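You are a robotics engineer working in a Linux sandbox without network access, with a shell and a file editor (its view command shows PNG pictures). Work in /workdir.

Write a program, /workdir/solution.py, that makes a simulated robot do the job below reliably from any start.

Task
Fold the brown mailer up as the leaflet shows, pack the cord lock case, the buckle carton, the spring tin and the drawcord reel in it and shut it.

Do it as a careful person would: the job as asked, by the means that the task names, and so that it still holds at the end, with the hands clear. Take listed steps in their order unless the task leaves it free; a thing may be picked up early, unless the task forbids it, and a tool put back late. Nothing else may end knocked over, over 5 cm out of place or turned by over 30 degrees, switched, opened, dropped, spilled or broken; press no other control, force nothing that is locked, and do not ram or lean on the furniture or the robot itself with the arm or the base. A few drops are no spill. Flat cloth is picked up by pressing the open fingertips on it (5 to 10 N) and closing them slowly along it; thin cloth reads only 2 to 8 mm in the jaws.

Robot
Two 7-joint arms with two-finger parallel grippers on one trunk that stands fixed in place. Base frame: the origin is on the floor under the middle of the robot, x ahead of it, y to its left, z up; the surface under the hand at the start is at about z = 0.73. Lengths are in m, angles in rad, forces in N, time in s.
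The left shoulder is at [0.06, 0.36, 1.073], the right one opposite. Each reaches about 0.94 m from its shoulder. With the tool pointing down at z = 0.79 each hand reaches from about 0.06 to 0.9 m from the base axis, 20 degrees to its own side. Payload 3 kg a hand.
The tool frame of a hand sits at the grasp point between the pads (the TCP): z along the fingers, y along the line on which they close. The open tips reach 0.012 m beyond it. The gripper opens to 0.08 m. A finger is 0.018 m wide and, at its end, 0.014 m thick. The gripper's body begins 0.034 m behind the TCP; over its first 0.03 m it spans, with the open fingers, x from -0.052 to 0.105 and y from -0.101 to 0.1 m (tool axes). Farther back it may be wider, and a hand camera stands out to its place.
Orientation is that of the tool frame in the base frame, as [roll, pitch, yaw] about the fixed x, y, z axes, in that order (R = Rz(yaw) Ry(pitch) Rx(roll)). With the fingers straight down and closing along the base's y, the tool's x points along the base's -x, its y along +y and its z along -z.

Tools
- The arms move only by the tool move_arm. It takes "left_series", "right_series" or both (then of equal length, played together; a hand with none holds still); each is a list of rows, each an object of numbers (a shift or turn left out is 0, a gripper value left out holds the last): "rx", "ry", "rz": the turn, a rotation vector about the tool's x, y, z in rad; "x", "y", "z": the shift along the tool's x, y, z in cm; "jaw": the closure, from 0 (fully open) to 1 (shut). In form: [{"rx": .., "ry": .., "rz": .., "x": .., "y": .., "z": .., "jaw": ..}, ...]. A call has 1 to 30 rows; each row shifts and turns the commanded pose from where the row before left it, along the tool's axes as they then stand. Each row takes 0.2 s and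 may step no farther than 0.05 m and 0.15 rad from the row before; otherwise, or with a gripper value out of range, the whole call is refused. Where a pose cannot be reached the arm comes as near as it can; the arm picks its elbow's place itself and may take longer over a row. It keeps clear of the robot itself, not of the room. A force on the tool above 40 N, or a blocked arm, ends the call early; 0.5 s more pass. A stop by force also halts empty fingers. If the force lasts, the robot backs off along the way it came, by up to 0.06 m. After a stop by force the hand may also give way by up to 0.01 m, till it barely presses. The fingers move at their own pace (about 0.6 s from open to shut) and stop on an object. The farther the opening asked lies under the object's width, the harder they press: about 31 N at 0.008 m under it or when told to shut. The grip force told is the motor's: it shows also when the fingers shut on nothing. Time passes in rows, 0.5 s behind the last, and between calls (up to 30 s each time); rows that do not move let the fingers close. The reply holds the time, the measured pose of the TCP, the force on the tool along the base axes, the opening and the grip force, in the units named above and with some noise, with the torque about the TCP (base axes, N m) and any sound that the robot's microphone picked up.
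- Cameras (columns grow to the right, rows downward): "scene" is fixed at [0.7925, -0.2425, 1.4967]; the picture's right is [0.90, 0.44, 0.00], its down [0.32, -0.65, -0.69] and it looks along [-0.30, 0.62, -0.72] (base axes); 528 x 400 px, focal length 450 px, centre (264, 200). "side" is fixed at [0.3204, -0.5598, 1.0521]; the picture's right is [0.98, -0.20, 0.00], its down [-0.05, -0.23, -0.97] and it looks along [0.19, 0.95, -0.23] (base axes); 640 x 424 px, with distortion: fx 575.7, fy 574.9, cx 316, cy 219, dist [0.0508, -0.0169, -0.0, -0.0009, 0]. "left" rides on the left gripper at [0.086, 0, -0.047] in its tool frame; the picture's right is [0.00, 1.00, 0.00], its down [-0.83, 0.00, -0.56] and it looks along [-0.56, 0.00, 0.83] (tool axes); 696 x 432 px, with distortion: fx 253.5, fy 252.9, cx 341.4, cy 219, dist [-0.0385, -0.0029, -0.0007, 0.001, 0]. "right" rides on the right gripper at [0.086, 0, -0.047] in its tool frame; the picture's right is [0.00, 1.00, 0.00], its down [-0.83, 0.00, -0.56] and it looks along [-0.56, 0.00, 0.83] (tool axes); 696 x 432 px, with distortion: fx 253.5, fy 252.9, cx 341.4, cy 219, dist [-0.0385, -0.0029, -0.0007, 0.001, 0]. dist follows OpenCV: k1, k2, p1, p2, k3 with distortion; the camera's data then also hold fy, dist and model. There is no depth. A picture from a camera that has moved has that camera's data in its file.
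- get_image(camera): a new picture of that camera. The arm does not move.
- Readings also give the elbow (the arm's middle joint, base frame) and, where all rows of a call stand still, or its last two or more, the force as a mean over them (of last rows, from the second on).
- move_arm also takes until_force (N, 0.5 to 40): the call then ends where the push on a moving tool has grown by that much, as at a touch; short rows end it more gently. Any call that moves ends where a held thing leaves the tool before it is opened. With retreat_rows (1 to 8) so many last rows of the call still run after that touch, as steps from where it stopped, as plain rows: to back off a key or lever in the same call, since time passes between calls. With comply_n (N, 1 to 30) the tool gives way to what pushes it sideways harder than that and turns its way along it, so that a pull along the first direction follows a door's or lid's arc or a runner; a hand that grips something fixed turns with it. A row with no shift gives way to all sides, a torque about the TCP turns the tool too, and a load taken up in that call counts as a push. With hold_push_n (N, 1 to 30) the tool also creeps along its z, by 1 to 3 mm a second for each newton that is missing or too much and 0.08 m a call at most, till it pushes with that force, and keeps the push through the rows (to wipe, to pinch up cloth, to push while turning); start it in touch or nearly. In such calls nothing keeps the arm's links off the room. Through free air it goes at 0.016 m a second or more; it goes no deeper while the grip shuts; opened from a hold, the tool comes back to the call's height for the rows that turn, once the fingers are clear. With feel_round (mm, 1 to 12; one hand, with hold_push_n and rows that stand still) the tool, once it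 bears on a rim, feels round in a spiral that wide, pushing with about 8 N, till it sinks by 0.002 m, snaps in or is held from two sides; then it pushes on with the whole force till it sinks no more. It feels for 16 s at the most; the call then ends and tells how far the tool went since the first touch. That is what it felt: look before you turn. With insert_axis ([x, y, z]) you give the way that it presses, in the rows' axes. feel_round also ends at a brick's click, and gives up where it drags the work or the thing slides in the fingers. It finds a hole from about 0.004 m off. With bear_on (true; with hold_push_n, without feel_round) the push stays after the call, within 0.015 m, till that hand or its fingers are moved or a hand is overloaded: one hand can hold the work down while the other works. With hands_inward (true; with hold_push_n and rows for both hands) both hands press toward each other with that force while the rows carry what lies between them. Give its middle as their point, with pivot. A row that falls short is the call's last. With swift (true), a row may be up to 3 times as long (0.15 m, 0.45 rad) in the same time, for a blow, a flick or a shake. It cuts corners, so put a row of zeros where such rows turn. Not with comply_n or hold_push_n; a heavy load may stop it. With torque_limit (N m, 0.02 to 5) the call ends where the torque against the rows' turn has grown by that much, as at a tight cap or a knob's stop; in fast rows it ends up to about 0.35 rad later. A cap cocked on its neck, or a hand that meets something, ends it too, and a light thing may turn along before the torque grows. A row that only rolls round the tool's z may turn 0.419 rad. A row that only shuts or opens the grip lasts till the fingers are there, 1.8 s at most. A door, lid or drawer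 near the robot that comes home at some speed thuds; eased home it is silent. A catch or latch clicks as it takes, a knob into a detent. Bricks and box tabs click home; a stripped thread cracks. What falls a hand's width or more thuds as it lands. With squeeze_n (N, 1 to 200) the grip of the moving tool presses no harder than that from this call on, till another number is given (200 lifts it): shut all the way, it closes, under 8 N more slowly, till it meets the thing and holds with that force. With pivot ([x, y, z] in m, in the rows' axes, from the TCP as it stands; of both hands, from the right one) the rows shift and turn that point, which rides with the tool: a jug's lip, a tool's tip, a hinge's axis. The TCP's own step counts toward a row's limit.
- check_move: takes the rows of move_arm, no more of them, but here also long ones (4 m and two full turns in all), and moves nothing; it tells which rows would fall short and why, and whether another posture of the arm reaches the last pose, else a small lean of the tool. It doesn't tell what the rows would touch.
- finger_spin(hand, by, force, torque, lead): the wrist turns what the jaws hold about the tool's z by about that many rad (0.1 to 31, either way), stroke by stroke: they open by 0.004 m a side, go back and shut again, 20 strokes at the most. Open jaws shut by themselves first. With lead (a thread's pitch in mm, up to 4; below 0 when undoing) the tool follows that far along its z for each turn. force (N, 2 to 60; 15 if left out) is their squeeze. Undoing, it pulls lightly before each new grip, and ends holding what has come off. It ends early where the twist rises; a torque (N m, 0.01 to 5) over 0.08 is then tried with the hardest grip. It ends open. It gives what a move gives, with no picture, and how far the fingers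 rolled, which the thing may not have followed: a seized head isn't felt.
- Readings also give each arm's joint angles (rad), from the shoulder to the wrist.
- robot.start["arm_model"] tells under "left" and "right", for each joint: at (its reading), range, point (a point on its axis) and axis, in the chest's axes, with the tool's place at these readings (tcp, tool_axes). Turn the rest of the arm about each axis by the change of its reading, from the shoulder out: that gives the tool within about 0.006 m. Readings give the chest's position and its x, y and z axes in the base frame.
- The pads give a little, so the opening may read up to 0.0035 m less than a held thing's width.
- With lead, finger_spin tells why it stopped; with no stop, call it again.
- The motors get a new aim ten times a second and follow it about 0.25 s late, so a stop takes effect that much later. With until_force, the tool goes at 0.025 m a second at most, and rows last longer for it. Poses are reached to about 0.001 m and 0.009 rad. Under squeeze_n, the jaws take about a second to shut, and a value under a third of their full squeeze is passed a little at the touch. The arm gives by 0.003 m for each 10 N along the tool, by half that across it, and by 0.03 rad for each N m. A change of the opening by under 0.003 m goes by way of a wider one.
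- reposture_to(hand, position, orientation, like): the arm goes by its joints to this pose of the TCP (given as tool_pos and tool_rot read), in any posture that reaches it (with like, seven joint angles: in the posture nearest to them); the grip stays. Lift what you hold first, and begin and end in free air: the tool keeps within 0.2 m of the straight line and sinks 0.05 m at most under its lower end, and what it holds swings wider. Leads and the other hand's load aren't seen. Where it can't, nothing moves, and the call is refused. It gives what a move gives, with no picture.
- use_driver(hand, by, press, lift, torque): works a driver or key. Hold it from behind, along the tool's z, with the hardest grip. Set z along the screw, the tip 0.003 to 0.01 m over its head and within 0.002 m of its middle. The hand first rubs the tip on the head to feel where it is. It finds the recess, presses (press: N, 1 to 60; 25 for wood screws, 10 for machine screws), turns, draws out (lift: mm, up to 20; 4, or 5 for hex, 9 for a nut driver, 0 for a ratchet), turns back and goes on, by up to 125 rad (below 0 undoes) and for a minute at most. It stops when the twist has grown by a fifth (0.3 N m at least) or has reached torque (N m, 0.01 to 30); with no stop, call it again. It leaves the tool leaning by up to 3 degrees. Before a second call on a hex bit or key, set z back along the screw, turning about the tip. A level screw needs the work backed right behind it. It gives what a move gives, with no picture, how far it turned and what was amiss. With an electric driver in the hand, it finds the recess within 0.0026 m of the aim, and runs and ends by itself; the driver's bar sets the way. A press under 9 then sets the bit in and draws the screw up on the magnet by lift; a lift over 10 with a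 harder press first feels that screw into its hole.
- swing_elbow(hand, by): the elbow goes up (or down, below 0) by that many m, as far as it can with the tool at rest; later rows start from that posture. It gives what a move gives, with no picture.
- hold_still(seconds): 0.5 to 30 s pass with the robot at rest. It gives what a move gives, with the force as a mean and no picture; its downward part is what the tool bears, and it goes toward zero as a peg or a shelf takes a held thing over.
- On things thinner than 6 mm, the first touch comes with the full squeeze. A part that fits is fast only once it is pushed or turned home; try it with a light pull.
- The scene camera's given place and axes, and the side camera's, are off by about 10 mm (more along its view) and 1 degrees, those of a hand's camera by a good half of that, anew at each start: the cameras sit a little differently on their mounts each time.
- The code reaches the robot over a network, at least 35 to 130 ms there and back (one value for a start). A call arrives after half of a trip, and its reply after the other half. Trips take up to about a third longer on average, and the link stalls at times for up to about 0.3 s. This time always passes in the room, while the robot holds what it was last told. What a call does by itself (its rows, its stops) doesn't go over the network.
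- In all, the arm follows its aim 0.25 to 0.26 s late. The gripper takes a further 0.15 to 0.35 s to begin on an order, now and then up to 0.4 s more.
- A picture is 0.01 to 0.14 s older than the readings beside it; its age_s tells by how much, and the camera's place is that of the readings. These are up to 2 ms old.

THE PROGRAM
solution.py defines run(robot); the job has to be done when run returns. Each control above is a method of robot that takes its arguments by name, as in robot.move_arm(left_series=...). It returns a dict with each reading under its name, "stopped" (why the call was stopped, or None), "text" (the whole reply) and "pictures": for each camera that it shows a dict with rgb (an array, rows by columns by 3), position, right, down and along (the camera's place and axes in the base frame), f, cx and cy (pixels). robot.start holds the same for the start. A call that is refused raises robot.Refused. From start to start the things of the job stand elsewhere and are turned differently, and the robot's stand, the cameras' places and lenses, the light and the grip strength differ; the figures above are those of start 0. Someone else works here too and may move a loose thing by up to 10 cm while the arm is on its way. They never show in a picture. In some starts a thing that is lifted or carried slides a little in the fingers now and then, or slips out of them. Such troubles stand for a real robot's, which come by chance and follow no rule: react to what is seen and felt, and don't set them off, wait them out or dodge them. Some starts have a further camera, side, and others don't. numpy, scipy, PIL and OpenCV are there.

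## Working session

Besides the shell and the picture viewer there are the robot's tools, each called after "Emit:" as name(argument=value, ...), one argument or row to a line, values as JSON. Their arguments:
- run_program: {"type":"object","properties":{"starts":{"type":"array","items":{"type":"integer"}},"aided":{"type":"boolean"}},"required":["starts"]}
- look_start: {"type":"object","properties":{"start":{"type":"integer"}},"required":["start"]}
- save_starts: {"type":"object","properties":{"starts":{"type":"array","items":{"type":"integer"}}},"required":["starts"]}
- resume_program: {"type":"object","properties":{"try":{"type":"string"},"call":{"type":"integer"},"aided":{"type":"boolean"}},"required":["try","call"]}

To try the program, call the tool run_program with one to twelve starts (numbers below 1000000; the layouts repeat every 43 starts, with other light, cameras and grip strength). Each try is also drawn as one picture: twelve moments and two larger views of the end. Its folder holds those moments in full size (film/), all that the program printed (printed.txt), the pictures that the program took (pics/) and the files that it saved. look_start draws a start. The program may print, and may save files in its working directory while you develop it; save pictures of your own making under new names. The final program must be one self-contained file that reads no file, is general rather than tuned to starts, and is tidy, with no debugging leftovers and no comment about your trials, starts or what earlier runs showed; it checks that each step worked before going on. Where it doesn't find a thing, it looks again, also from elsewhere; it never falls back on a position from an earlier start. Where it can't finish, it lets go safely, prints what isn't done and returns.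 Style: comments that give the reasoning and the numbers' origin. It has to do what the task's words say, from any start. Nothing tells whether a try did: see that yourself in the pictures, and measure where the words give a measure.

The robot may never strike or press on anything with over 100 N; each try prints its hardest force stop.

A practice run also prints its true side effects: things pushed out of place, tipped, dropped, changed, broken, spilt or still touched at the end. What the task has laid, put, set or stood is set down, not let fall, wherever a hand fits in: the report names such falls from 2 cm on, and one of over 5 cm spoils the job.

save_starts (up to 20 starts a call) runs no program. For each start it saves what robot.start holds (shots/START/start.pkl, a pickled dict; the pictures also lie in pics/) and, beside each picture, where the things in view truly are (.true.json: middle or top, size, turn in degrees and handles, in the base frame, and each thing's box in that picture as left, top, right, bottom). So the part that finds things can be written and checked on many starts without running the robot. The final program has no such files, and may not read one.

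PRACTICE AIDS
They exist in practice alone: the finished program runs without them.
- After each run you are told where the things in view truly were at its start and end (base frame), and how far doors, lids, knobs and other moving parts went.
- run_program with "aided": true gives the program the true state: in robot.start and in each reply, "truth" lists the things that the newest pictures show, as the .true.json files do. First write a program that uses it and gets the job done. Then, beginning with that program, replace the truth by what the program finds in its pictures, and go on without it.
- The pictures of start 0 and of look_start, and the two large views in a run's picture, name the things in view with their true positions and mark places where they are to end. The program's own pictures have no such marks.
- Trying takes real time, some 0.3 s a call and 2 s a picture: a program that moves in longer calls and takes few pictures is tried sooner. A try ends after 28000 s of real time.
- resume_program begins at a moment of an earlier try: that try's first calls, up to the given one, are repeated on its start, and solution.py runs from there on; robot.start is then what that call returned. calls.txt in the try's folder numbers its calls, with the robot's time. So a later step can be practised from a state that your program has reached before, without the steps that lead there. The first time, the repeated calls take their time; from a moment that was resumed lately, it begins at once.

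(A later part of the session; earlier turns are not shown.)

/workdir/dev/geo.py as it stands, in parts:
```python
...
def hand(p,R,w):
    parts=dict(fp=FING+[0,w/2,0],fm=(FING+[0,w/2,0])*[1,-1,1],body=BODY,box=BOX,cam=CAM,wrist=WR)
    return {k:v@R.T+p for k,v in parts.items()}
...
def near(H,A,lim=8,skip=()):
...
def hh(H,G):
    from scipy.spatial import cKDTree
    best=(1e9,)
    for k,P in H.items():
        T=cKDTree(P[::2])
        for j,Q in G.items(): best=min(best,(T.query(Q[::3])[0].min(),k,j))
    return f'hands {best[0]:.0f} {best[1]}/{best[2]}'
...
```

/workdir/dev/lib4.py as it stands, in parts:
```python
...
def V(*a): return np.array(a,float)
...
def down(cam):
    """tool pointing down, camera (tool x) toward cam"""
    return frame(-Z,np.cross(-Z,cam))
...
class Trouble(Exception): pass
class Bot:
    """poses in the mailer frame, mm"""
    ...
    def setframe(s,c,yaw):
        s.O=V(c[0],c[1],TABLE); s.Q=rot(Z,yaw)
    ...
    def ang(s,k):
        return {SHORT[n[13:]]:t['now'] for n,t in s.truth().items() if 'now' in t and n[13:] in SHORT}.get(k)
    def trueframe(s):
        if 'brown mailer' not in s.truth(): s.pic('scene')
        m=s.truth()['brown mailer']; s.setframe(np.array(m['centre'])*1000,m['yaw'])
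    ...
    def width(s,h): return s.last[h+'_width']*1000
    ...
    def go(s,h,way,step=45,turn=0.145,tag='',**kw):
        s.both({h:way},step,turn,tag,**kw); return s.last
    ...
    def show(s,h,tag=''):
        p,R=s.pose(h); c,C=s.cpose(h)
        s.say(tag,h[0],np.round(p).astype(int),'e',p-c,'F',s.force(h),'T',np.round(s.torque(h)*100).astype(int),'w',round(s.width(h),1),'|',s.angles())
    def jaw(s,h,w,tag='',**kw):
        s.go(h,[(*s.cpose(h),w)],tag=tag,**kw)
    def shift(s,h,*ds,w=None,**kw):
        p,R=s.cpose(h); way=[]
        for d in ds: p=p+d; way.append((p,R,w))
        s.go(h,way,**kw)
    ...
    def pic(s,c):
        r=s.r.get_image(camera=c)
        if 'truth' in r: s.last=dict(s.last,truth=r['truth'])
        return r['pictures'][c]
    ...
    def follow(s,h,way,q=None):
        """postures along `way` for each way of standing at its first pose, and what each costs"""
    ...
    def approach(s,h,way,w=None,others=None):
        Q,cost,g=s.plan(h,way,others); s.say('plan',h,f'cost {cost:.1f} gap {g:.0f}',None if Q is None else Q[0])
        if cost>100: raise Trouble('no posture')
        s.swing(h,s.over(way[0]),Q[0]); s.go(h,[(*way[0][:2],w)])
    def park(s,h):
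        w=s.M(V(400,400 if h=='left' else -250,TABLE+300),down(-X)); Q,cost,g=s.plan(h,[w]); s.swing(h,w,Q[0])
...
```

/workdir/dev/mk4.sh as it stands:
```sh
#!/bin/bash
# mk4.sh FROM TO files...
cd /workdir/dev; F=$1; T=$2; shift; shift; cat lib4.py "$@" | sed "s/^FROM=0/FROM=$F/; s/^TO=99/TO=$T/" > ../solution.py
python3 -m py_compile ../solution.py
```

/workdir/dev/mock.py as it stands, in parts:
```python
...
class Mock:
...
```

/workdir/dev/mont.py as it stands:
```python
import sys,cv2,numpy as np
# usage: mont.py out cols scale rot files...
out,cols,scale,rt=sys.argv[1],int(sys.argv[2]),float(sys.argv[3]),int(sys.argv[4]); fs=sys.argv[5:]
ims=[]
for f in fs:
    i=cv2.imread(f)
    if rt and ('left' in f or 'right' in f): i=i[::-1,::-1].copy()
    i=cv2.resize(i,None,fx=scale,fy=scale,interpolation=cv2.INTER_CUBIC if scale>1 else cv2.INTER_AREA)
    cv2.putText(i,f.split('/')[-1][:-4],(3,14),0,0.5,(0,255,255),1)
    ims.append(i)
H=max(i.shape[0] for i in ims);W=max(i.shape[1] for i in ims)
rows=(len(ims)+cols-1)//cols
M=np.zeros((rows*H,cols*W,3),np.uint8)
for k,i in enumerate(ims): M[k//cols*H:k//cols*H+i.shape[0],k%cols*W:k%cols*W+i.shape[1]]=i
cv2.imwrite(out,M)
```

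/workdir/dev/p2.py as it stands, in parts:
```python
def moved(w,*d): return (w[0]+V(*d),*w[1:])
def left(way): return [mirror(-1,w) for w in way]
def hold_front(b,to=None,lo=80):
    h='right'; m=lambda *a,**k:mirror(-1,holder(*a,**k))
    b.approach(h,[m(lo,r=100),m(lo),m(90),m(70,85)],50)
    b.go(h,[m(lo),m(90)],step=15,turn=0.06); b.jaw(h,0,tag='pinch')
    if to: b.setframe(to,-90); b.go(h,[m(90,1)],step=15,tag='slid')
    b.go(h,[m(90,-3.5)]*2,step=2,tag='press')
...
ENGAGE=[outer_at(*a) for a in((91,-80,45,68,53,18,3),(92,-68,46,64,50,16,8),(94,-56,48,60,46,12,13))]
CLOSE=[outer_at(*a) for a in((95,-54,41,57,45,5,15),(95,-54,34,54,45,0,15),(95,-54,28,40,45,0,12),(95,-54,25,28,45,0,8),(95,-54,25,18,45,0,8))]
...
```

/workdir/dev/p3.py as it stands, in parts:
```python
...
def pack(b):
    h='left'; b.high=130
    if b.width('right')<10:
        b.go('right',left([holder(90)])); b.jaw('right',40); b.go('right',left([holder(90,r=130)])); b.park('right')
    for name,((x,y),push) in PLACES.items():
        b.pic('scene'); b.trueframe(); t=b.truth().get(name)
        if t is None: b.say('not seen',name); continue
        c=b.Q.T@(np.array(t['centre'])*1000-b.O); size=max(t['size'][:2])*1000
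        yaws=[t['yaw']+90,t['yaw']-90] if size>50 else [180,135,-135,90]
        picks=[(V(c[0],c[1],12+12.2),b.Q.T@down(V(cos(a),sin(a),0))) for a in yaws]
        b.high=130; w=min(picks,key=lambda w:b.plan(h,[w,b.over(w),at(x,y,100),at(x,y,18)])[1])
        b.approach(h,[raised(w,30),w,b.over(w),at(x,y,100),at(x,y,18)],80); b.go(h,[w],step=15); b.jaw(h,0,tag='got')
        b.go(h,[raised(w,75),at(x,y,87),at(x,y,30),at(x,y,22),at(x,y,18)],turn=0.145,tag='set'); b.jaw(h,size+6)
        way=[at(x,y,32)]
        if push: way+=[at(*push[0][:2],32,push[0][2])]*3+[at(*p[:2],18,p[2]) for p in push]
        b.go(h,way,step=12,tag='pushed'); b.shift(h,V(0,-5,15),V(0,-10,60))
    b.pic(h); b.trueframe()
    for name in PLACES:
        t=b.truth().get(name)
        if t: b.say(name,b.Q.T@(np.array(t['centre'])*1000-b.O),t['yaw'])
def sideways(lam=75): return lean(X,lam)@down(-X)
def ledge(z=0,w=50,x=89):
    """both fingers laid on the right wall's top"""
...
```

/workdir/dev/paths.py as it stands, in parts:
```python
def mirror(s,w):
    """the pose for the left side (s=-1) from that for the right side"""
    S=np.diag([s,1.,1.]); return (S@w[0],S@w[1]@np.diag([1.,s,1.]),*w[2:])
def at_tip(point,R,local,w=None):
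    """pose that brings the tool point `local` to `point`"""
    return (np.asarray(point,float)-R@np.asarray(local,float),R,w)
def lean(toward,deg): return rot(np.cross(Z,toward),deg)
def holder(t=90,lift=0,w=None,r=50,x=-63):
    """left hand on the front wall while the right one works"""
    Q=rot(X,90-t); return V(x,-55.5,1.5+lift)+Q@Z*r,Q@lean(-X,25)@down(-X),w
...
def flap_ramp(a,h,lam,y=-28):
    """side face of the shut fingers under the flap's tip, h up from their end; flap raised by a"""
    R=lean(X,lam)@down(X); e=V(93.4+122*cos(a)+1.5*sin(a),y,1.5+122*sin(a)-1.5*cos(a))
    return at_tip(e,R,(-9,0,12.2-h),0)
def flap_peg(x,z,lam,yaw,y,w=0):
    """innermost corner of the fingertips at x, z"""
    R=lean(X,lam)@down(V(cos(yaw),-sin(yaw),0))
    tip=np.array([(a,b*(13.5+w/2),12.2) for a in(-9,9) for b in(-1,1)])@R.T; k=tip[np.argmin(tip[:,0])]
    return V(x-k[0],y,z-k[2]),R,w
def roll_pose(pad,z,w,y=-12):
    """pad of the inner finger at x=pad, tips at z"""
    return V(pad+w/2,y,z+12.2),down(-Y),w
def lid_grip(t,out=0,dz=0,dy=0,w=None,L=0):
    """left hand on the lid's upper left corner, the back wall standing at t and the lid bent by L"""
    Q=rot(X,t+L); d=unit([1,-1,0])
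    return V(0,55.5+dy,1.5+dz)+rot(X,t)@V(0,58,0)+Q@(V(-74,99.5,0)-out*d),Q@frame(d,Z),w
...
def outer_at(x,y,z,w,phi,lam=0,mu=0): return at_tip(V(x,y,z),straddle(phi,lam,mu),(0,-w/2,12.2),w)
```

Emit:
resume_program(
  try="runs/036_start0",
  call=110,
  aided=true,
)

```text
start 0: the program ran to its end; ended at 335 s after 52 calls; force stops 0; side effects: sample springs is still touched; picture: runs/037_start0/film.png
truly, at the start (base frame, m): brown mailer middle [0.448, 0.131, 0.731], turned -64.0 degrees; cord lock case middle [0.448, 0.426, 0.741], turned 75.0 degrees; brown mailer inside top [0.451, 0.133, 0.733], turned -64.0 degrees; buckle carton middle [0.6, 0.409, 0.74], turned -19.0 degrees; spring tin middle [0.742, 0.546, 0.74], turned 11.0 degrees; drawcord reel middle [0.36, 0.527, 0.74], turned 147.0 degrees; brown mailer right outer wall middle [0.501, 0.021, 0.731], turned to -0.0 degrees (shut 90.0, open 0.0); brown mailer right wall top middle [0.515, -0.008, 0.731], turned to 0.0 degrees (shut 90.0, open 0.0); brown mailer right front ear middle [0.422, -0.008, 0.731], turned to -0.0 degrees (shut 90.0, open 0.0); brown mailer right back ear middle [0.572, 0.065, 0.731], turned to 0.0 degrees (shut 90.0, open 0.0); brown mailer right inner wall middle [0.529, -0.037, 0.731], turned to 0.0 degrees (shut 90.0, open 0.0); brown mailer front wall middle [0.372, 0.095, 0.731], turned to 0.0 degrees (shut 90.0, open 0.0); brown mailer back wall middle [0.524, 0.168, 0.731], turned to -0.0 degrees (shut 90.0, open 0.0); brown mailer right lid wing middle [0.644, 0.112, 0.731], turned to 0.0 degrees (shut 90.0, open 0.0); brown mailer lid middle [0.598, 0.204, 0.731], turned to -0.0 degrees (shut 90.0, open 0.0); liner ring middle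 [0.475, -0.165, 0.75], turned -90.0 degrees
truly, at the end (base frame, m): brown mailer middle [0.333, -0.019, 0.735], turned -109.0 degrees; cord lock case middle [0.448, 0.426, 0.741], turned 75.0 degrees; brown mailer inside top [0.337, -0.02, 0.736], turned -109.0 degrees; buckle carton middle [0.6, 0.409, 0.74], turned -19.0 degrees; spring tin middle [0.493, 0.085, 0.761], turned -33.0 degrees; drawcord reel middle [0.36, 0.527, 0.74], turned 147.0 degrees; brown mailer left lid wing middle [0.455, 0.052, 0.837], turned to -2.0 degrees (shut 90.0, open 0.0); brown mailer left back ear middle [0.402, 0.06, 0.763], turned to 74.5 degrees (shut 90.0, open 0.0); brown mailer left wall top middle [0.377, 0.108, 0.776], turned to 31.3 degrees (shut 90.0, open 0.0); brown mailer left inner wall middle [0.37, 0.088, 0.797], turned to 64.5 degrees (shut 90.0, open 0.0); brown mailer left outer wall middle [0.37, 0.088, 0.752], turned to 47.1 degrees (shut 90.0, open 0.0); brown mailer back wall middle [0.392, -0.039, 0.763], turned to 76.9 degrees (shut 90.0, open 0.0); brown mailer lid middle [0.42, -0.046, 0.84], turned to -11.4 degrees (shut 90.0, open 0.0); brown mailer left front ear middle [0.325, 0.087, 0.765], turned to 73.3 degrees (shut 90.0, open 0.0); brown mailer tuck flap middle [0.452, -0.054, 0.912], turned to 0.1 degrees (shut 90.0, open 0.0); brown mailer right lid wing middle [0.389, -0.144, 0.843], turned to -7.4 degrees (shut 90.0, open 0.0)
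truly, parts that move: brown mailer right outer wall turns from 90 (shut) to 0 (open) degrees: -0 at the start, -0 to 90.5 on the way, 45.2 at the end; brown mailer right wall top turns from 90 (shut) to 0 (open) degrees: 0 at the start, 0 to 75.8 on the way, 40.7 at the end; brown mailer right front ear turns from 90 (shut) to 0 (open) degrees: -0 at the start, -0 to 137.7 on the way, 68.9 at the end; brown mailer right back ear turns from 90 (shut) to 0 (open) degrees: 0 at the start, -0.9 to 146.8 on the way, 74.3 at the end; brown mailer right inner wall turns from 90 (shut) to 0 (open) degrees: 0 at the start, 0 to 97.3 on the way, 55.3 at the end; brown mailer front wall turns from 90 (shut) to 0 (open) degrees: 0 at the start, 0 to 90.4 on the way, 71.5 at the end; brown mailer back wall turns from 90 (shut) to 0 (open) degrees: -0 at the start, -0 to 91.4 on the way, 76.9 at the end; brown mailer right lid wing turns from 90 (shut) to 0 (open) degrees: 0 at the start, -7.5 to 0 on the way, -7.4 at the end
.4  0.1 -0.6  2.1  0.1  1.  -0.8]
[23] pinch r [ 63 -57  52] e [-0.1 -1.2  0.5] F [-0.  -1.7  1.8] T [  3 -20  17] w 2.9 | B=90 F=90 lW=-1 L=1 rbe=86 rfe=86 rI=62 rO=44 rP=45 M(3,-2,1) y-89 t0
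[24] press r [ 63 -56  52] e [-0.1 -0.9  4. ] F [ 1.4 -4.5  7.9] T [ -4 -33  17] w 2.9 | B=90 F=90 lW=-1 L=1 rbe=86 rfe=86 rI=62 rO=44 rP=45 M(3,-2,1) y-89 t0
[27] let go l [-123   53  207] e [ 0.9 -2.8 -1.4] F [0.3 0.1 0.4] T [ 1  0 -2] w 59.6 | B=78 F=90 lW=-1 rbe=74 rfe=86 rI=62 rW=-7 rO=45 rP=45 M(4,-0,1) y-90 t0
[27] plan left cost 5.9 gap 8 [-0.3 -0.4  0.3  2.6  0.2  1.  -1.7]
[32] turn l [-112  -12  103] e [-0.1 -0.5 -0. ] F [-0.1  0.9 -0.6] T [ 0 -5 -1] w 0.2 | F=90 lbe=89 lfe=89 lI=2 lO=88 lP=3 rfe=86 rI=62 rO=45 rP=45 M(1,1,2) y-90 t0
[33] over l [-77 -12  77] e [ 0.2 -0.3  1.7] F [-1.7  1.1  0.8] T [ 4 -6  4] w 54.6 | F=90 lbe=101 lfe=90 lI=25 lO=90 lP=64 rfe=86 rI=62 rO=45 rP=45 M(1,2,1) y-90 t0
[34] in l [-71 -12  49] e [ 1.2 -0.4  1.5] F [-0.1 -0.8  2. ] T [ 0 -7  0] w 49.7 | F=90 lbe=94 lfe=90 lI=78 lO=90 lP=47 rfe=86 rI=62 rO=45 rP=45 M(1,2,1) y-90 t0
[35] shut l [-81 -11  42] e [5.9 0.6 7.4] F [11.4 -1.4 16.7] T [ -3 -39 -20] w 28.5 | F=89 lbe=89 lfe=90 lI=112 lO=90 lP=36 rfe=85 rI=62 rO=45 rP=45 M(0,2,1) y-90 t0
[36] squeeze l [-82 -11  42] e [7.8 0.5 7.4] F [15.6 -3.1 15.9] T [ -2 -35   6] w 27.5 | F=89 lbe=89 lfe=90 lI=113 lO=90 lP=36 rfe=85 rI=62 rO=45 rP=45 M(-1,2,1) y-90 t0
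[37] down l [-84 -11  40] e [ 6.   0.6 10.3] F [10.8 -2.4 25.4] T [ -9 -38 -13] w 24.9 | F=89 lbe=89 lfe=90 lI=115 lO=90 lP=39 rfe=85 rI=62 rO=45 rP=45 M(-1,2,1) y-90 t0
[38] open l [-82 -12  41] e [ 7.9  0.3 11.5] F [1.9 0.4 1.8] T [ -1 -10  -2] w 40.5 | F=89 lbe=89 lfe=89 lI=106 lO=89 lP=38 rfe=85 rI=62 rO=45 rP=45 M(0,1,1) y-90 t0
[39] off l [-91 -13  91] e [-0.6 -1.3  1.6] F [-0.7 -0.5 -0.5] T [-1 -2  1] w 40.0 | F=90 lbe=74 lfe=86 lI=65 lO=51 lP=31 rfe=86 rI=62 rO=45 rP=45 M(0,1,2) y-90 t0
[40] === stage 10 pack t=316 real 163
[45] plan left cost 0.5 gap 186 [-0.1  0.7 -0.2  1.5  0.2  0.9  0.4]
[50] got l [-425  251   24] e [-0.2 -1.   0.1] F [ 0.1  0.3 -1.7] T [0 4 2] w 39.5 | lW=-1 lP=31 rfe=69 rI=55 rW=-7 rP=41 M(-1,-1,1) y-90 t0
[51] set l [36  3 46] e [ 2.9  7.3 15.5] F [ 0.6 10.9 26.7] T [-171  -98   43] w 39.5 | B=73 lbe=72 lfe=73 lI=64 lW=-1 lO=49 lP=31 L=-6 rW=-7 M(140,-157,5) y-109 t2
[51] TROUBLE left is off, q=[[0.4, 0.48, 0.14, 2.32, -0.03, 0.36, 0.56]]
[52] === end t=334 real 182 B=75 lbe=74 lfe=73 lI=64 lW=-2 lO=48 lP=31 L=-9 rW=-7 M(140,-157,5) y-109 t2
```

```bash
cd /workdir; head -18 runs/037_start0/printed.txt | cut -c1-200; ls runs/037_start0/pics | grep png; python3 dev/mont.py /tmp/m.png 3 0.7 0 $(ls runs/037_start0/pics/*right.png | tail -6)
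```

```text
[0] === stage 8 right_roll t=253 real 0
[1] lid up l [-74  62 159] e [-0.4  0.6  3.9] F [-3.9  1.6  7.3] T [  8 -11  -5] w 2.7 | lbe=80 lW=1 L=3 rbe=89 rfe=88 rI=4 rW=-7 rO=87 rP=4 T=1 M(0,-1,1) y-90 t0
[2] over r [ 75 -69  69] e [-0.4  0.1  0.3] F [2.2 0.6 2.8] T [ 1 10 -3] w 71.7 | F=65 lbe=81 lW=1 L=1 rbe=90 rfe=101 rI=21 rO=90 rP=62 T=1 M(0,-3,1) y-91 t0
[4] engage r [ 75 -41  66] e [ 1.6 -2.6 -0.2] F [ 5.2 -6.5  0.4] T [ 2  4 -3] w 61.6 | F=66 lW=-1 rbe=90 rfe=100 rI=44 rW=-7 rO=90 rP=55 T=1 M(3,13,2) y-87 t1
[5] lid up l [-76  54 159] e [-2.   1.8  2.7] F [-4.7  6.2  4.5] T [56 -5 19] w 3.4 | F=66 lW=-1 L=4 rbe=90 rfe=100 rI=45 rW=-7 rO=90 rP=54 M(2,12,2) y-87 t0
[7] in r [ 74 -38  47] e [-0.1 -1.   1.1] F [-0.  -1.9  0.7] T [7 3 0] w 54.3 | B=91 F=81 lW=-1 L=1 rbe=89 rfe=89 rI=58 rO=87 rP=75 M(4,6,1) y-88 t0
[9] close r [ 83 -46  38] e [-1.2 -0.2  1.4] F [-1.3 -1.5  2.7] T [-2  2  4] w 28.3 | F=84 lbe=87 lW=-1 L=1 rbe=89 rfe=89 rI=85 rO=88 rP=76 M(5,5,1) y-88 t0
[10]  l [-73  53 159] e [1.1 0.3 2.9] F [0.2 2.1 7.2] T [26  8 30] w 2.9 | F=84 lbe=87 lW=-1 rbe=89 rfe=89 rI=86 rO=88 rP=76 M(5,5,1) y-88 t0
[11] squeeze r [ 86 -49  38] e [-1.2 -0.4  0.7] F [-1.8 -0.7  0.6] T [0 4 7] w 19.4 | F=84 lbe=87 lW=-1 rbe=90 rfe=89 rI=96 rO=89 rP=75 M(5,5,2) y-88 t0
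[13] straight r [ 96 -18  40] e [11.3  4.1  2.3] F [25.9 -1.4  9.5] T [  60   61 -372] w 25.4 | F=79 lbe=77 lW=-12 L=5 rbe=89 rfe=89 rI=95 rO=88 rP=62 M(4,13,4) y-72 t2
[14] squeeze r [ 99 -17  38] e [8.8 4.6 4.1] F [19.6  1.4 10.2] T [  72   72 -325] w 25.4 | F=79 lbe=76 lW=-13 L=5 rbe=89 rfe=89 rI=96 rO=89 rP=61 M(5,12,4) y-71 t1
[15] down r [ 99 -17  38] e [8.8 4.7 7.7] F [21.6 -1.3 20.3] T [  71   67 -328] w 25.4 | F=79 lbe=76 lW=-13 L=5 rbe=89 rfe=89 rI=97 rO=89 rP=60 M(5,12,3) y-71 t1
[15]  l [-84  52 162] e [-10.5  -0.7   5.7] F [-23.5  -5.9  13.5] T [-4 10 83] w 8.3 | F=79 lbe=76 lW=-13 L=5 rbe=89 rfe=89 rI=97 rO=89 rP=60 M(5,12,3) y-71 t1
[16] open r [ 89 -22  30] e [-0.9 -0.4  0.1] F [-1.1 -0.1 -0.3] T [ 4  5 -1] w 40.6 | B=91 F=79 lW=-1 rbe=89 rfe=89 rI=97 rO=89 rP=58 M(4,-1,1) y-89 t0
[17] off r [ 90 -21  91] e [-0.1  0.7  0.8] F [-0.7 -0.2  0.4] T [-2 -2  0] w 40.9 | F=72 lW=-1 rbe=87 rfe=72 rI=56 rW=-7 rO=50 rP=41 M(3,-2,2) y-90 t0
[18] === stage 9 left_roll t=273 real 54
[18] plan right cost 0.9 gap 78 [ 1.4  0.1 -0.6  2.1  0.1  1.  -0.8]
[23] pinch r [ 63 -57  52] e [-0.1 -1.2  0.5] F [-0.  -1.7  1.8] T [  3 -20  17] w 2.9 | B=90 F=90 lW=-1 L=1 rbe=86 rfe=86 rI=62 rO=44 rP=45 M(3,-2,1) y-89 t0
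145_right.png
148_right.png
151_right.png
153_right.png
155_right.png
161_right.png
186_left.png
191_scene.png
198_side.png
```

View /tmp/m.png

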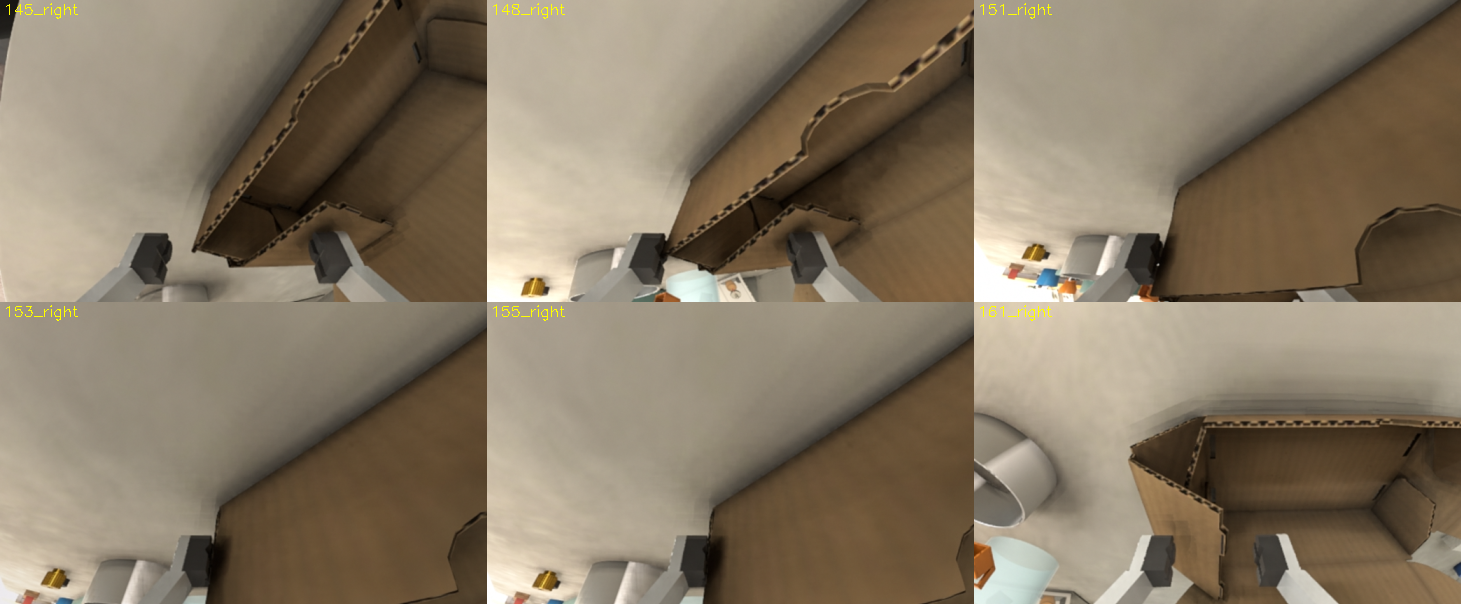

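```bash
cd /workdir/dev; python3 - <<'E'
s=open('p2.py').read()
i=s.index('OVER=[')
s=s[:i]+'''OVER=ENGAGE=CLOSE=[]
def sideways(lam=75): return lean(X,lam)@down(-X)
def on_ears(x,z,w): return at_tip(V(x,0,z),sideways(77),(-9,0,12.2),w)
RAISE=[flap_ramp(a,22,np.interp(a,[25,45],[25,35])) for a in range(25,61,7)]
TURN=[flap_peg(*a) for a in((135,91,35,30,-25),(128,93,35,60,-20),(120,94,32,90,-12),(107,95,26,90,-12),(95,96,18,90,-12))]
ROLL=[roll_pose(*a) for a in((90,98,50),(72,88,50),(60,76,50),(50,63,55),(48,50,55),(47,44,50),(47,35,50),(52,33,45),(57,28,40),(62,24,35),(67,22,30),(72,22,24),(78,22,18))]
def roll(b,h):
    m=lambda way:[mirror(1 if h=='right' else -1,w) for w in way]
    ins=[moved(RAISE[0],25,0,40),moved(RAISE[0],25,0,0)]
    b.approach(h,m(ins+RAISE+TURN+ROLL),0)
    b.go(h,m(ins[1:]+RAISE+TURN),step=12,tag='turn'); b.go(h,m(ROLL[:4]),step=8,tag='over'); b.go(h,m(ROLL[4:7]),step=5,tag='in'); b.go(h,m(ROLL[7:]),step=4,tag='shut')
    b.go(h,m([roll_pose(90,22,0)])*2,step=3,tag='squeeze'); b.pic(h)
    if b.width(h)>16: raise Trouble('jam')
    b.go(h,m([roll_pose(90,18,0)])*2,step=3,tag='down')
    b.go(h,m([roll_pose(80,18,20)])*3,tag='open'); b.go(h,m([roll_pose(80,11,20)])*2,step=3,tag='palm'); b.go(h,m([roll_pose(74,22,32)])*3,tag='eased'); b.pic(h)
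@stage
def right_roll(b):
    h,g='right','left'; b.setframe((491,128),-90); b.high=240
    b.go(h,TURN[::-1]+[moved(TURN[0],70,0,20)],step=25); b.go(g,[lid_grip(76)]); b.jaw(g,60); b.go(g,[lid_grip(76,70)],tag='let go'); b.trueframe()
    way=left([on_ears(110,110,80),on_ears(88,66,80),on_ears(88,59,80),on_ears(86,56,66),on_ears(84,53,52),on_ears(83,50,44),on_ears(83,48,44)])
    b.approach(g,way,80); b.go(g,way[1:2],step=15); b.pic(g); b.go(g,way[2:3]*2,step=3,tag='touch'); b.go(g,way[3:],step=2,tag='walls'); b.pic(g); b.pic('side')
    b.trueframe() if 0 else None
    roll(b,h)
@stage
def left_roll(b):
    h,g='left','right'; b.high=240
    b.go(g,[roll_pose(90,22,0)]*4+[roll_pose(90,18,0)]*2,step=3,tag='hold')
    b.shift(h,V(0,0,20),V(-30,0,40),tag='off'); roll(b,h)
    b.shift(h,V(0,0,60),tag='off'); b.jaw(g,32); b.shift(g,V(0,0,60),tag='off'); b.park(g)
    if min(b.ang('lI'),b.ang('lP'))<80: raise Trouble('not locked')
'''
open('p2.py','w').write(s)
s=open('p3.py').read()
s=s.replace("def sideways(lam=75): return lean(X,lam)@down(-X)\n","")
i=s.index("    if b.width('right')<10:"); j=s.index("    for name,((x,y),push)")
s=s[:i]+s[j:]
open('p3.py','w').write(s)
E
./mk4.sh 4 13 paths.py p1.py p2.py p3.py; sed -i "s/    if min(b.ang('lI').*//; s/    if b.width(h)>16.*//" ../solution.py; python3 mock.py 0 0.49 0.13 -90 | grep -E "plan|===|TROUBLE|OFF|least|Error|differs" | cut -c1-150 | tail -22 | head -9; ./mk4.sh 8 13 paths.py p1.py p2.py p3.py
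cat > t6.py <<'E'
exec(open('lib4.py').read()); exec(open('paths.py').read()); exec(open('p2.py').read())
import geo
def t(n,w,**A):
    H=geo.hand(w[0],w[1],w[2]); print(n,geo.near(H,A,7))
for a,F,e,O in(((88,66,80),70,72,46),((88,59,80),70,72,40),((86,56,66),78,78,35),((84,53,52),87,84,33)): t(a,on_ears(*a),F=F,B=F,rfe=e,rbe=e,rO=O)
E
python3 t6.py
```

```text
[35] === stage 6 right_ears t=71 real 2
[35] plan right cost 0.8 gap 73 [-0.6  0.3  1.3  2.  -0.3  1.  -0.8]
[45] === stage 7 right_flap t=98 real 3
[46] plan right cost 0.5 gap 128 [ 0.6 -0.2 -0.1  2.4 -0.   0.9 -1. ]
[52] === stage 8 right_roll t=116 real 4
[56] plan left cost 0.3 gap 219 [ 0.  -0.2  0.2  2.5  0.1  0.8  1.8]
[65] plan right cost 1.3 gap 55 [-0.  -0.1  0.6  2.4  0.1  0.8 -1.1]
[80] === stage 9 left_roll t=160 real 5
[82] plan left cost 41.6 gap -51 [-0.1 -0.3  0.1  2.7  0.   0.8 -1.6]
(88, 66, 80) body-rI:-26 box-rI:-19 fm-rfe:5 fp-rbe:5 body-rW:-3
(88, 59, 80) box-rP:3 body-rI:-28 box-rI:-22 fm-rfe:-2 fp-rbe:-2 body-rW:1
(86, 56, 66) box-rO:4 box-rP:-2 body-rI:-26 box-rI:-29 fm-rfe:-3 fp-rbe:-3 body-rW:3
(84, 53, 52) box-rO:1 box-rP:-3 body-rI:-26 box-rI:-27 fm-rfe:-4 fp-rbe:-4 fp-rW:7 body-rW:4
```

```bash
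cd /workdir/dev; python3 - <<'E'
s=open('p2.py').read()
i=s.index('OVER=ENGAGE'); j=s.index('RAISE=')
s=s[:i]+'''CATCH=[outer_at(*a) for a in((122,-82,62,60,60,30),(108,-92,50,80,85,36),(92,-91,48,80,85,36),(92,-74,48,80,85,36),(92,-57,48,80,85,36))]
FOLD=[outer_at(*a) for a in((92,-57,48,76,72,29),(93,-56.5,47,70,58,21),(94,-56,47,62,49,12),(95,-55,43,56,43,4))]
SQUARE=[outer_at(*a) for a in((97,-55,42,54,25),(98,-52,42,52,10),(98,-40,40,50,0),(97,-22,35,50,0))]
OVER=ENGAGE=CLOSE=[]
def sideways(lam=75): return lean(X,lam)@down(-X)
'''+s[j:]
i=s.index('def roll(b,h)')
s=s[:i]+'''def seat(b,h,y):
    m=lambda way:[mirror(1 if h=='right' else -1,moved(w,0,y+12,0)) for w in way]
    b.go(h,m(ROLL[7:]),step=4,tag='shut')
    b.go(h,m([roll_pose(90,22,0)])*2,step=3,tag='squeeze'); b.pic(h)
    if b.width(h)>16: raise Trouble('jam')
    b.go(h,m([roll_pose(90,17,0)])*2,step=3,tag='down')
    b.go(h,m([roll_pose(82,17,14)])*3,tag='open'); b.go(h,m([roll_pose(82,9,14)])*2,step=3,tag='palm')
    b.go(h,m([roll_pose(90,9,0)])*3,tag='again')
    b.go(h,m([roll_pose(70,9,30)]*3+[roll_pose(70,25,30)]),tag='eased'); b.pic(h)
    k=h[0]
    if min(b.ang(k+'I'),b.ang(k+'P'))<80: raise Trouble('not locked')
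    b.shift(h,V(0,0,60),tag='off')
@stage
def right_roll(b):
    h,g='right','left'; b.setframe((489,128),-90); b.high=240
    b.go(h,CATCH[:3],step=12,tag='before'); b.go(g,[lid_grip(88,dz=-5)],step=8,tag='lid up'); b.pic(h)
    b.go(h,CATCH[3:],step=8,tag='caught'); b.go(g,[lid_grip(93,dz=-5,L=-3)],step=3,tag='lid up'); b.pic(h)
    b.go(h,FOLD[:2],step=5,turn=0.08,tag='fold'); b.go(h,FOLD[2:],step=5,turn=0.08,tag='fold'); b.pic(h)
    b.go(h,SQUARE,step=6,turn=0.1,tag='square'); seat(b,h,-22)
@stage
def left_roll(b):
    b.high=300; h='left'
    hold_front(b,lo=90); b.go(h,[lid_grip(90)]); b.jaw(h,60); b.go(h,[lid_grip(90,70)],tag='let go'); b.trueframe()
    ins=[moved(RAISE[0],25,0,40),moved(RAISE[0],25,0,0)]
    b.approach(h,left(ins+RAISE+TURN+ROLL),0)
    b.go(h,left(ins[1:]+RAISE+TURN),step=12,tag='turn'); b.go(h,left(ROLL[:4]),step=8,tag='over'); b.go(h,left(ROLL[4:7]),step=5,tag='in'); seat(b,h,-12)
    b.go('right',left([holder(90)])); b.jaw('right',40); b.go('right',left([holder(90,r=130)])); b.park('right')
'''
open('p2.py','w').write(s)
E
./mk4.sh 4 13 paths.py p1.py p2.py p3.py; sed -i "s/    if min(b.ang(k.*//; s/    if b.width(h)>16.*//" ../solution.py; python3 mock.py 0 0.49 0.13 -90 | grep -E "plan|===|TROUBLE|OFF|least|Error|differs" | cut -c1-150 | sed -n '10,16p;$p'; ./mk4.sh 8 13 paths.py p1.py p2.py p3.py
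cat > t6.py <<'E'
exec(open('lib4.py').read()); exec(open('paths.py').read()); exec(open('p2.py').read())
import geo
G=geo.hand(*lid_grip(93,L=-3)[:2],3)
def t(w,F,P,I,B=90):
    H=geo.hand(*w); print(np.round(w[0]),geo.near(H,dict(F=F,B=B,rfe=90,rbe=90,rO=90,rP=P,rI=I,lfe=72,lbe=72,lO=46),7),geo.hh(H,G))
for w,a in zip(CATCH+FOLD+SQUARE,((65,3,3,80),(65,5,5,80),(65,15,8,80),(75,15,8),(90,15,8),(90,35,12),(90,55,20),(88,65,35),(88,75,55))+((85,75,58),)*4): t(w,*a)
E
python3 t6.py
```

```text
[46] plan right cost 0.5 gap 128 [ 0.6 -0.2 -0.1  2.4 -0.   0.9 -1. ]
[52] === stage 8 right_roll t=116 real 3
[60] TROUBLE right is off, q=[[0.63, 0.94, 0.31, 1.39, 2.79, -0.58, -1.34]]
[61] === end t=127 real 3 F=90 M(-2,1,1) y-90 t0
least gap (np.float64(-0.9625381546111527), 60) cpu 3.2243576049804688
least gap (np.float64(-0.9625381546111527), 60) cpu 3.2243576049804688
[112. -65.  88.] fp-rI:-24 hands 136 body/fp
[106. -67.  83.] fp-rI:4 hands 119 cam/body
[ 90. -66.  81.] fp-rI:-25 hands 109 cam/body
[ 90. -49.  81.] fm-F:5 fp-rI:-26 body-rI:6 fm-rfe:6 hands 100 cam/body
[ 90. -32.  81.] fm-F:0 fm-rO:1 fp-rI:-26 body-rI:-2 fm-rfe:2 hands 94 cam/body
[ 84. -31.  77.] fm-F:1 fm-rO:1 fp-rI:-28 fm-rfe:2 hands 100 body/cam
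[ 78. -32.  71.] fm-F:1 fm-rO:-0 fp-rI:-28 fm-rfe:2 hands 86 body/fp
[ 76. -35.  65.] fm-F:1 body-L:7 fm-rO:0 fm-rP:5 fp-rI:1 fm-rfe:1 hands 79 body/fp
[ 75. -37.  57.] fm-F:1 body-L:4 body-T:6 fm-rO:0 fm-rP:3 fp-rI:5 fm-rfe:1 hands 62 body/fp
[ 73. -44.  54.] fm-F:3 fm-rO:2 fm-rP:4 fm-rfe:3 hands 56 body/fp
[ 72. -47.  54.] fp-F:6 fm-F:6 fm-rO:2 fm-rP:4 fm-rfe:5 hands 54 body/fp
[ 73. -40.  52.] fm-rO:3 fm-rP:5 fm-rfe:6 hands 57 body/fp
[ 72. -22.  47.] fm-rO:2 fm-rP:6 fp-rI:7 fm-rfe:5 hands 43 body/fp
```

```bash
cd /workdir/dev; cat > t4.py <<'E'
import sys; sys.argv=['x']; exec(open('mock.py').read().split("if __name__")[0]); globals().update({k:v for k,v in g.items() if not k.startswith('__')})
m=Mock(0,[.489,.128,-90]); b=Bot(m); b.trueframe(); b.high=300
way=[flap_peg(95,96,18,125,-34)]+CATCH+FOLD+SQUARE
Q,cost=b.follow('right',way)
for q,c in zip(Q,cost): print(q[0],q[5],q[-1],round(c,1),'min q6',q[:,5].min().round(2))
E
python3 t4.py; grep -o "q=.*" ../runs/036_start0/printed.txt
```

```text
[ 0.   0.5  0.6  2.4 -0.1  0.2  1.3] [ 1.8  0.7 -0.7  2.4  0.9 -0.2  1.9] [ 0.9  0.6 -0.1  2.1  0.1  0.5  0.7] 21.9 min q6 -0.34
[-0.1  0.5  0.7  2.4 -0.3  0.2  1.4] [ 1.9  0.7 -0.8  2.5  0.7 -0.2  2.1] [ 0.8  0.6  0.   2.1 -0.   0.5  0.8] 133.6 min q6 -0.34
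[0.2 0.4 0.6 2.4 0.1 0.2 1.1] [ 1.9  0.8 -0.7  2.4  1.1 -0.2  1.7] [ 1.2  0.6 -0.4  2.1  0.4  0.5  0.5] 23.6 min q6 -0.35
[0.3 0.4 0.4 2.4 0.4 0.2 1. ] [ 1.6  0.7 -0.4  2.2  1.7 -0.3  1. ] [ 0.6  1.1  0.4  1.2  2.7 -0.6 -2.1] 247.7 min q6 -0.58
[0.5 0.4 0.2 2.3 0.6 0.3 0.8] [ 1.1  0.6  0.1  2.2  1.5 -0.6  1. ] [ 0.6  1.1  0.4  1.2  2.7 -0.6 -2.1] 242.4 min q6 -0.58
[ 0.8  0.4 -0.   2.3  0.8  0.3  0.6] [ 0.8  0.7  0.4  2.2  1.4 -0.6  1. ] [ 0.6  1.1  0.4  1.2  2.7 -0.6 -2.1] 242.7 min q6 -0.58
[ 1.1  0.4 -0.3  2.3  1.   0.4  0.5] [ 1.7  0.8 -0.7  2.   2.7 -0.2  0. ] [ 0.6  1.1  0.4  1.2  2.7 -0.6 -2.1] 253.6 min q6 -0.58
[ 1.4  0.5 -0.6  2.3  1.1  0.5  0.4] [ 1.7  0.8 -0.6  2.   2.5 -0.2  0.2] [ 0.6  1.1  0.4  1.2  2.7 -0.6 -2.1] 250.9 min q6 -0.58
[ 1.6  0.5 -0.8  2.3  1.3  0.6  0.4] [ 1.7  0.8 -0.6  2.1  2.2 -0.2  0.5] [ 0.6  1.1  0.4  1.2  2.7 -0.6 -2.1] 248.7 min q6 -0.58
q=[[1.26, 0.6, -0.4, 2.15, 0.53, 0.45, 1.04]]
```

```bash
cd /workdir/dev; python3 - <<'E'
s=open('p2.py').read()
i=s.index('CATCH='); j=s.index('SQUARE=')
s=s[:i]+'''MU=12
CATCH=[outer_at(*a) for a in((120,-78,76,56,55,20,4),(110,-90,68,66,70,23,MU),(100,-92,58,66,70,23,MU),(92,-90,49,66,70,23,MU),(92,-74,49,66,70,23,MU),(92,-57,49,66,70,23,MU))]
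FOLD=[outer_at(*a) for a in((93,-56.5,48,64,60,18,MU),(94,-56,47,60,50,11,MU),(95,-55,43,56,43,4,8))]
'''+s[j:]
s=s.replace("b.go(h,CATCH[:3],step=12,tag='before'); b.go(g,[lid_grip(88,dz=-5)],step=8,tag='lid up'); b.pic(h)","b.go(h,CATCH[:2],step=12); b.go(g,[lid_grip(92,dz=-6,L=-1)],step=8,tag='lid up'); b.go(h,CATCH[2:4],step=8,tag='before'); b.pic(h)")
s=s.replace("b.go(h,CATCH[3:],step=8,tag='caught'); b.go(g,[lid_grip(93,dz=-5,L=-3)],step=3,tag='lid up'); b.pic(h)","b.go(h,CATCH[4:],step=8,tag='caught'); b.show(g); b.pic(h)")
s=s.replace("b.go(h,FOLD[:2],step=5,turn=0.08,tag='fold'); b.go(h,FOLD[2:]","b.go(h,FOLD[:1],step=5,turn=0.08,tag='fold'); b.go(h,FOLD[1:]")
open('p2.py','w').write(s)
s=open('t6.py').read()
s=s.replace("((65,3,3,80),(65,5,5,80),(65,15,8,80),(75,15,8),(90,15,8),(90,35,12),(90,55,20),(88,65,35),(88,75,55))","((65,3,3,80),(65,15,5,80),(65,30,8),(65,45,13),(75,45,13),(90,45,13),(90,58,20),(88,65,35),(88,75,55))")
open('t6.py','w').write(s)
E
./mk4.sh 8 13 paths.py p1.py p2.py p3.py; python3 t4.py; python3 t6.py | head -9
```

```text
[ 0.   0.5  0.6  2.4 -0.1  0.2  1.3] [ 1.9  0.7 -0.8  2.4  0.3  0.2  2.1] [ 0.9  0.6 -0.1  2.1  0.2  0.5  0.7] 131.0 min q6 -0.02
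[-0.1  0.5  0.7  2.4 -0.3  0.2  1.4] [ 1.9  0.7 -0.8  2.4  0.3  0.2  2.1] [ 0.9  0.6 -0.1  2.1  0.2  0.5  0.7] 134.1 min q6 -0.02
[0.2 0.4 0.6 2.4 0.1 0.2 1.1] [ 1.9  0.7 -0.8  2.4  0.3  0.2  2.1] [ 0.9  0.6 -0.1  2.1  0.2  0.5  0.7] 129.7 min q6 -0.02
[0.3 0.4 0.4 2.4 0.4 0.2 1. ] [ 1.9  0.7 -0.8  2.4  0.4  0.2  2.1] [ 0.9  0.6 -0.1  2.1  0.2  0.5  0.7] 125.0 min q6 -0.02
[0.5 0.4 0.2 2.3 0.6 0.3 0.8] [ 1.9  0.7 -0.9  2.4  0.5  0.2  2. ] [ 1.   0.6 -0.2  2.1  0.2  0.5  0.6] 19.5 min q6 -0.01
[ 0.8  0.4 -0.   2.3  0.8  0.3  0.6] [ 1.9  0.8 -0.9  2.3  0.7  0.2  1.9] [ 1.2  0.6 -0.3  2.1  0.4  0.5  0.5] 19.2 min q6 0.01
[ 1.1  0.4 -0.3  2.3  1.   0.4  0.5] [ 2.   0.8 -0.9  2.3  0.8  0.3  1.8] [ 1.3  0.7 -0.5  2.   0.6  0.6  0.4] 27.9 min q6 0.05
[ 1.4  0.5 -0.6  2.3  1.1  0.5  0.4] [ 2.1  0.9 -1.   2.3  0.9  0.3  1.7] [ 1.4  0.7 -0.6  2.   0.7  0.6  0.3] 38.1 min q6 0.13
[ 1.6  0.5 -0.8  2.3  1.3  0.6  0.4] [ 2.1  1.  -1.   2.3  1.1  0.4  1.6] [ 1.5  0.8 -0.7  2.   0.8  0.7  0.3] 45.6 min q6 0.24
[107. -60.  97.] fp-rI:-25 hands 112 body/cam
[ 99. -67.  92.] fp-rI:-25 hands 107 body/cam
[ 89. -69.  82.] fp-rI:-27 hands 106 body/cam
[ 81. -67.  73.] fp-rI:-28 hands 100 body/body
[ 81. -51.  73.] fm-F:4 fp-rI:-29 fm-rfe:5 hands 93 body/cam
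[ 81. -34.  73.] fm-F:1 fm-rO:1 fp-rI:-29 fm-rfe:2 hands 83 body/cam
[ 77. -35.  69.] fm-F:1 fm-rO:0 fm-rP:6 fp-rI:-29 fm-rfe:2 hands 83 body/fp
[ 75. -37.  64.] fm-F:0 fm-rO:0 fm-rP:5 fp-rI:-24 fm-rfe:1 hands 71 body/fp
[ 74. -38.  57.] fm-F:1 fm-rO:-0 fm-rP:4 fp-rI:6 fm-rfe:1 hands 60 body/fp
```

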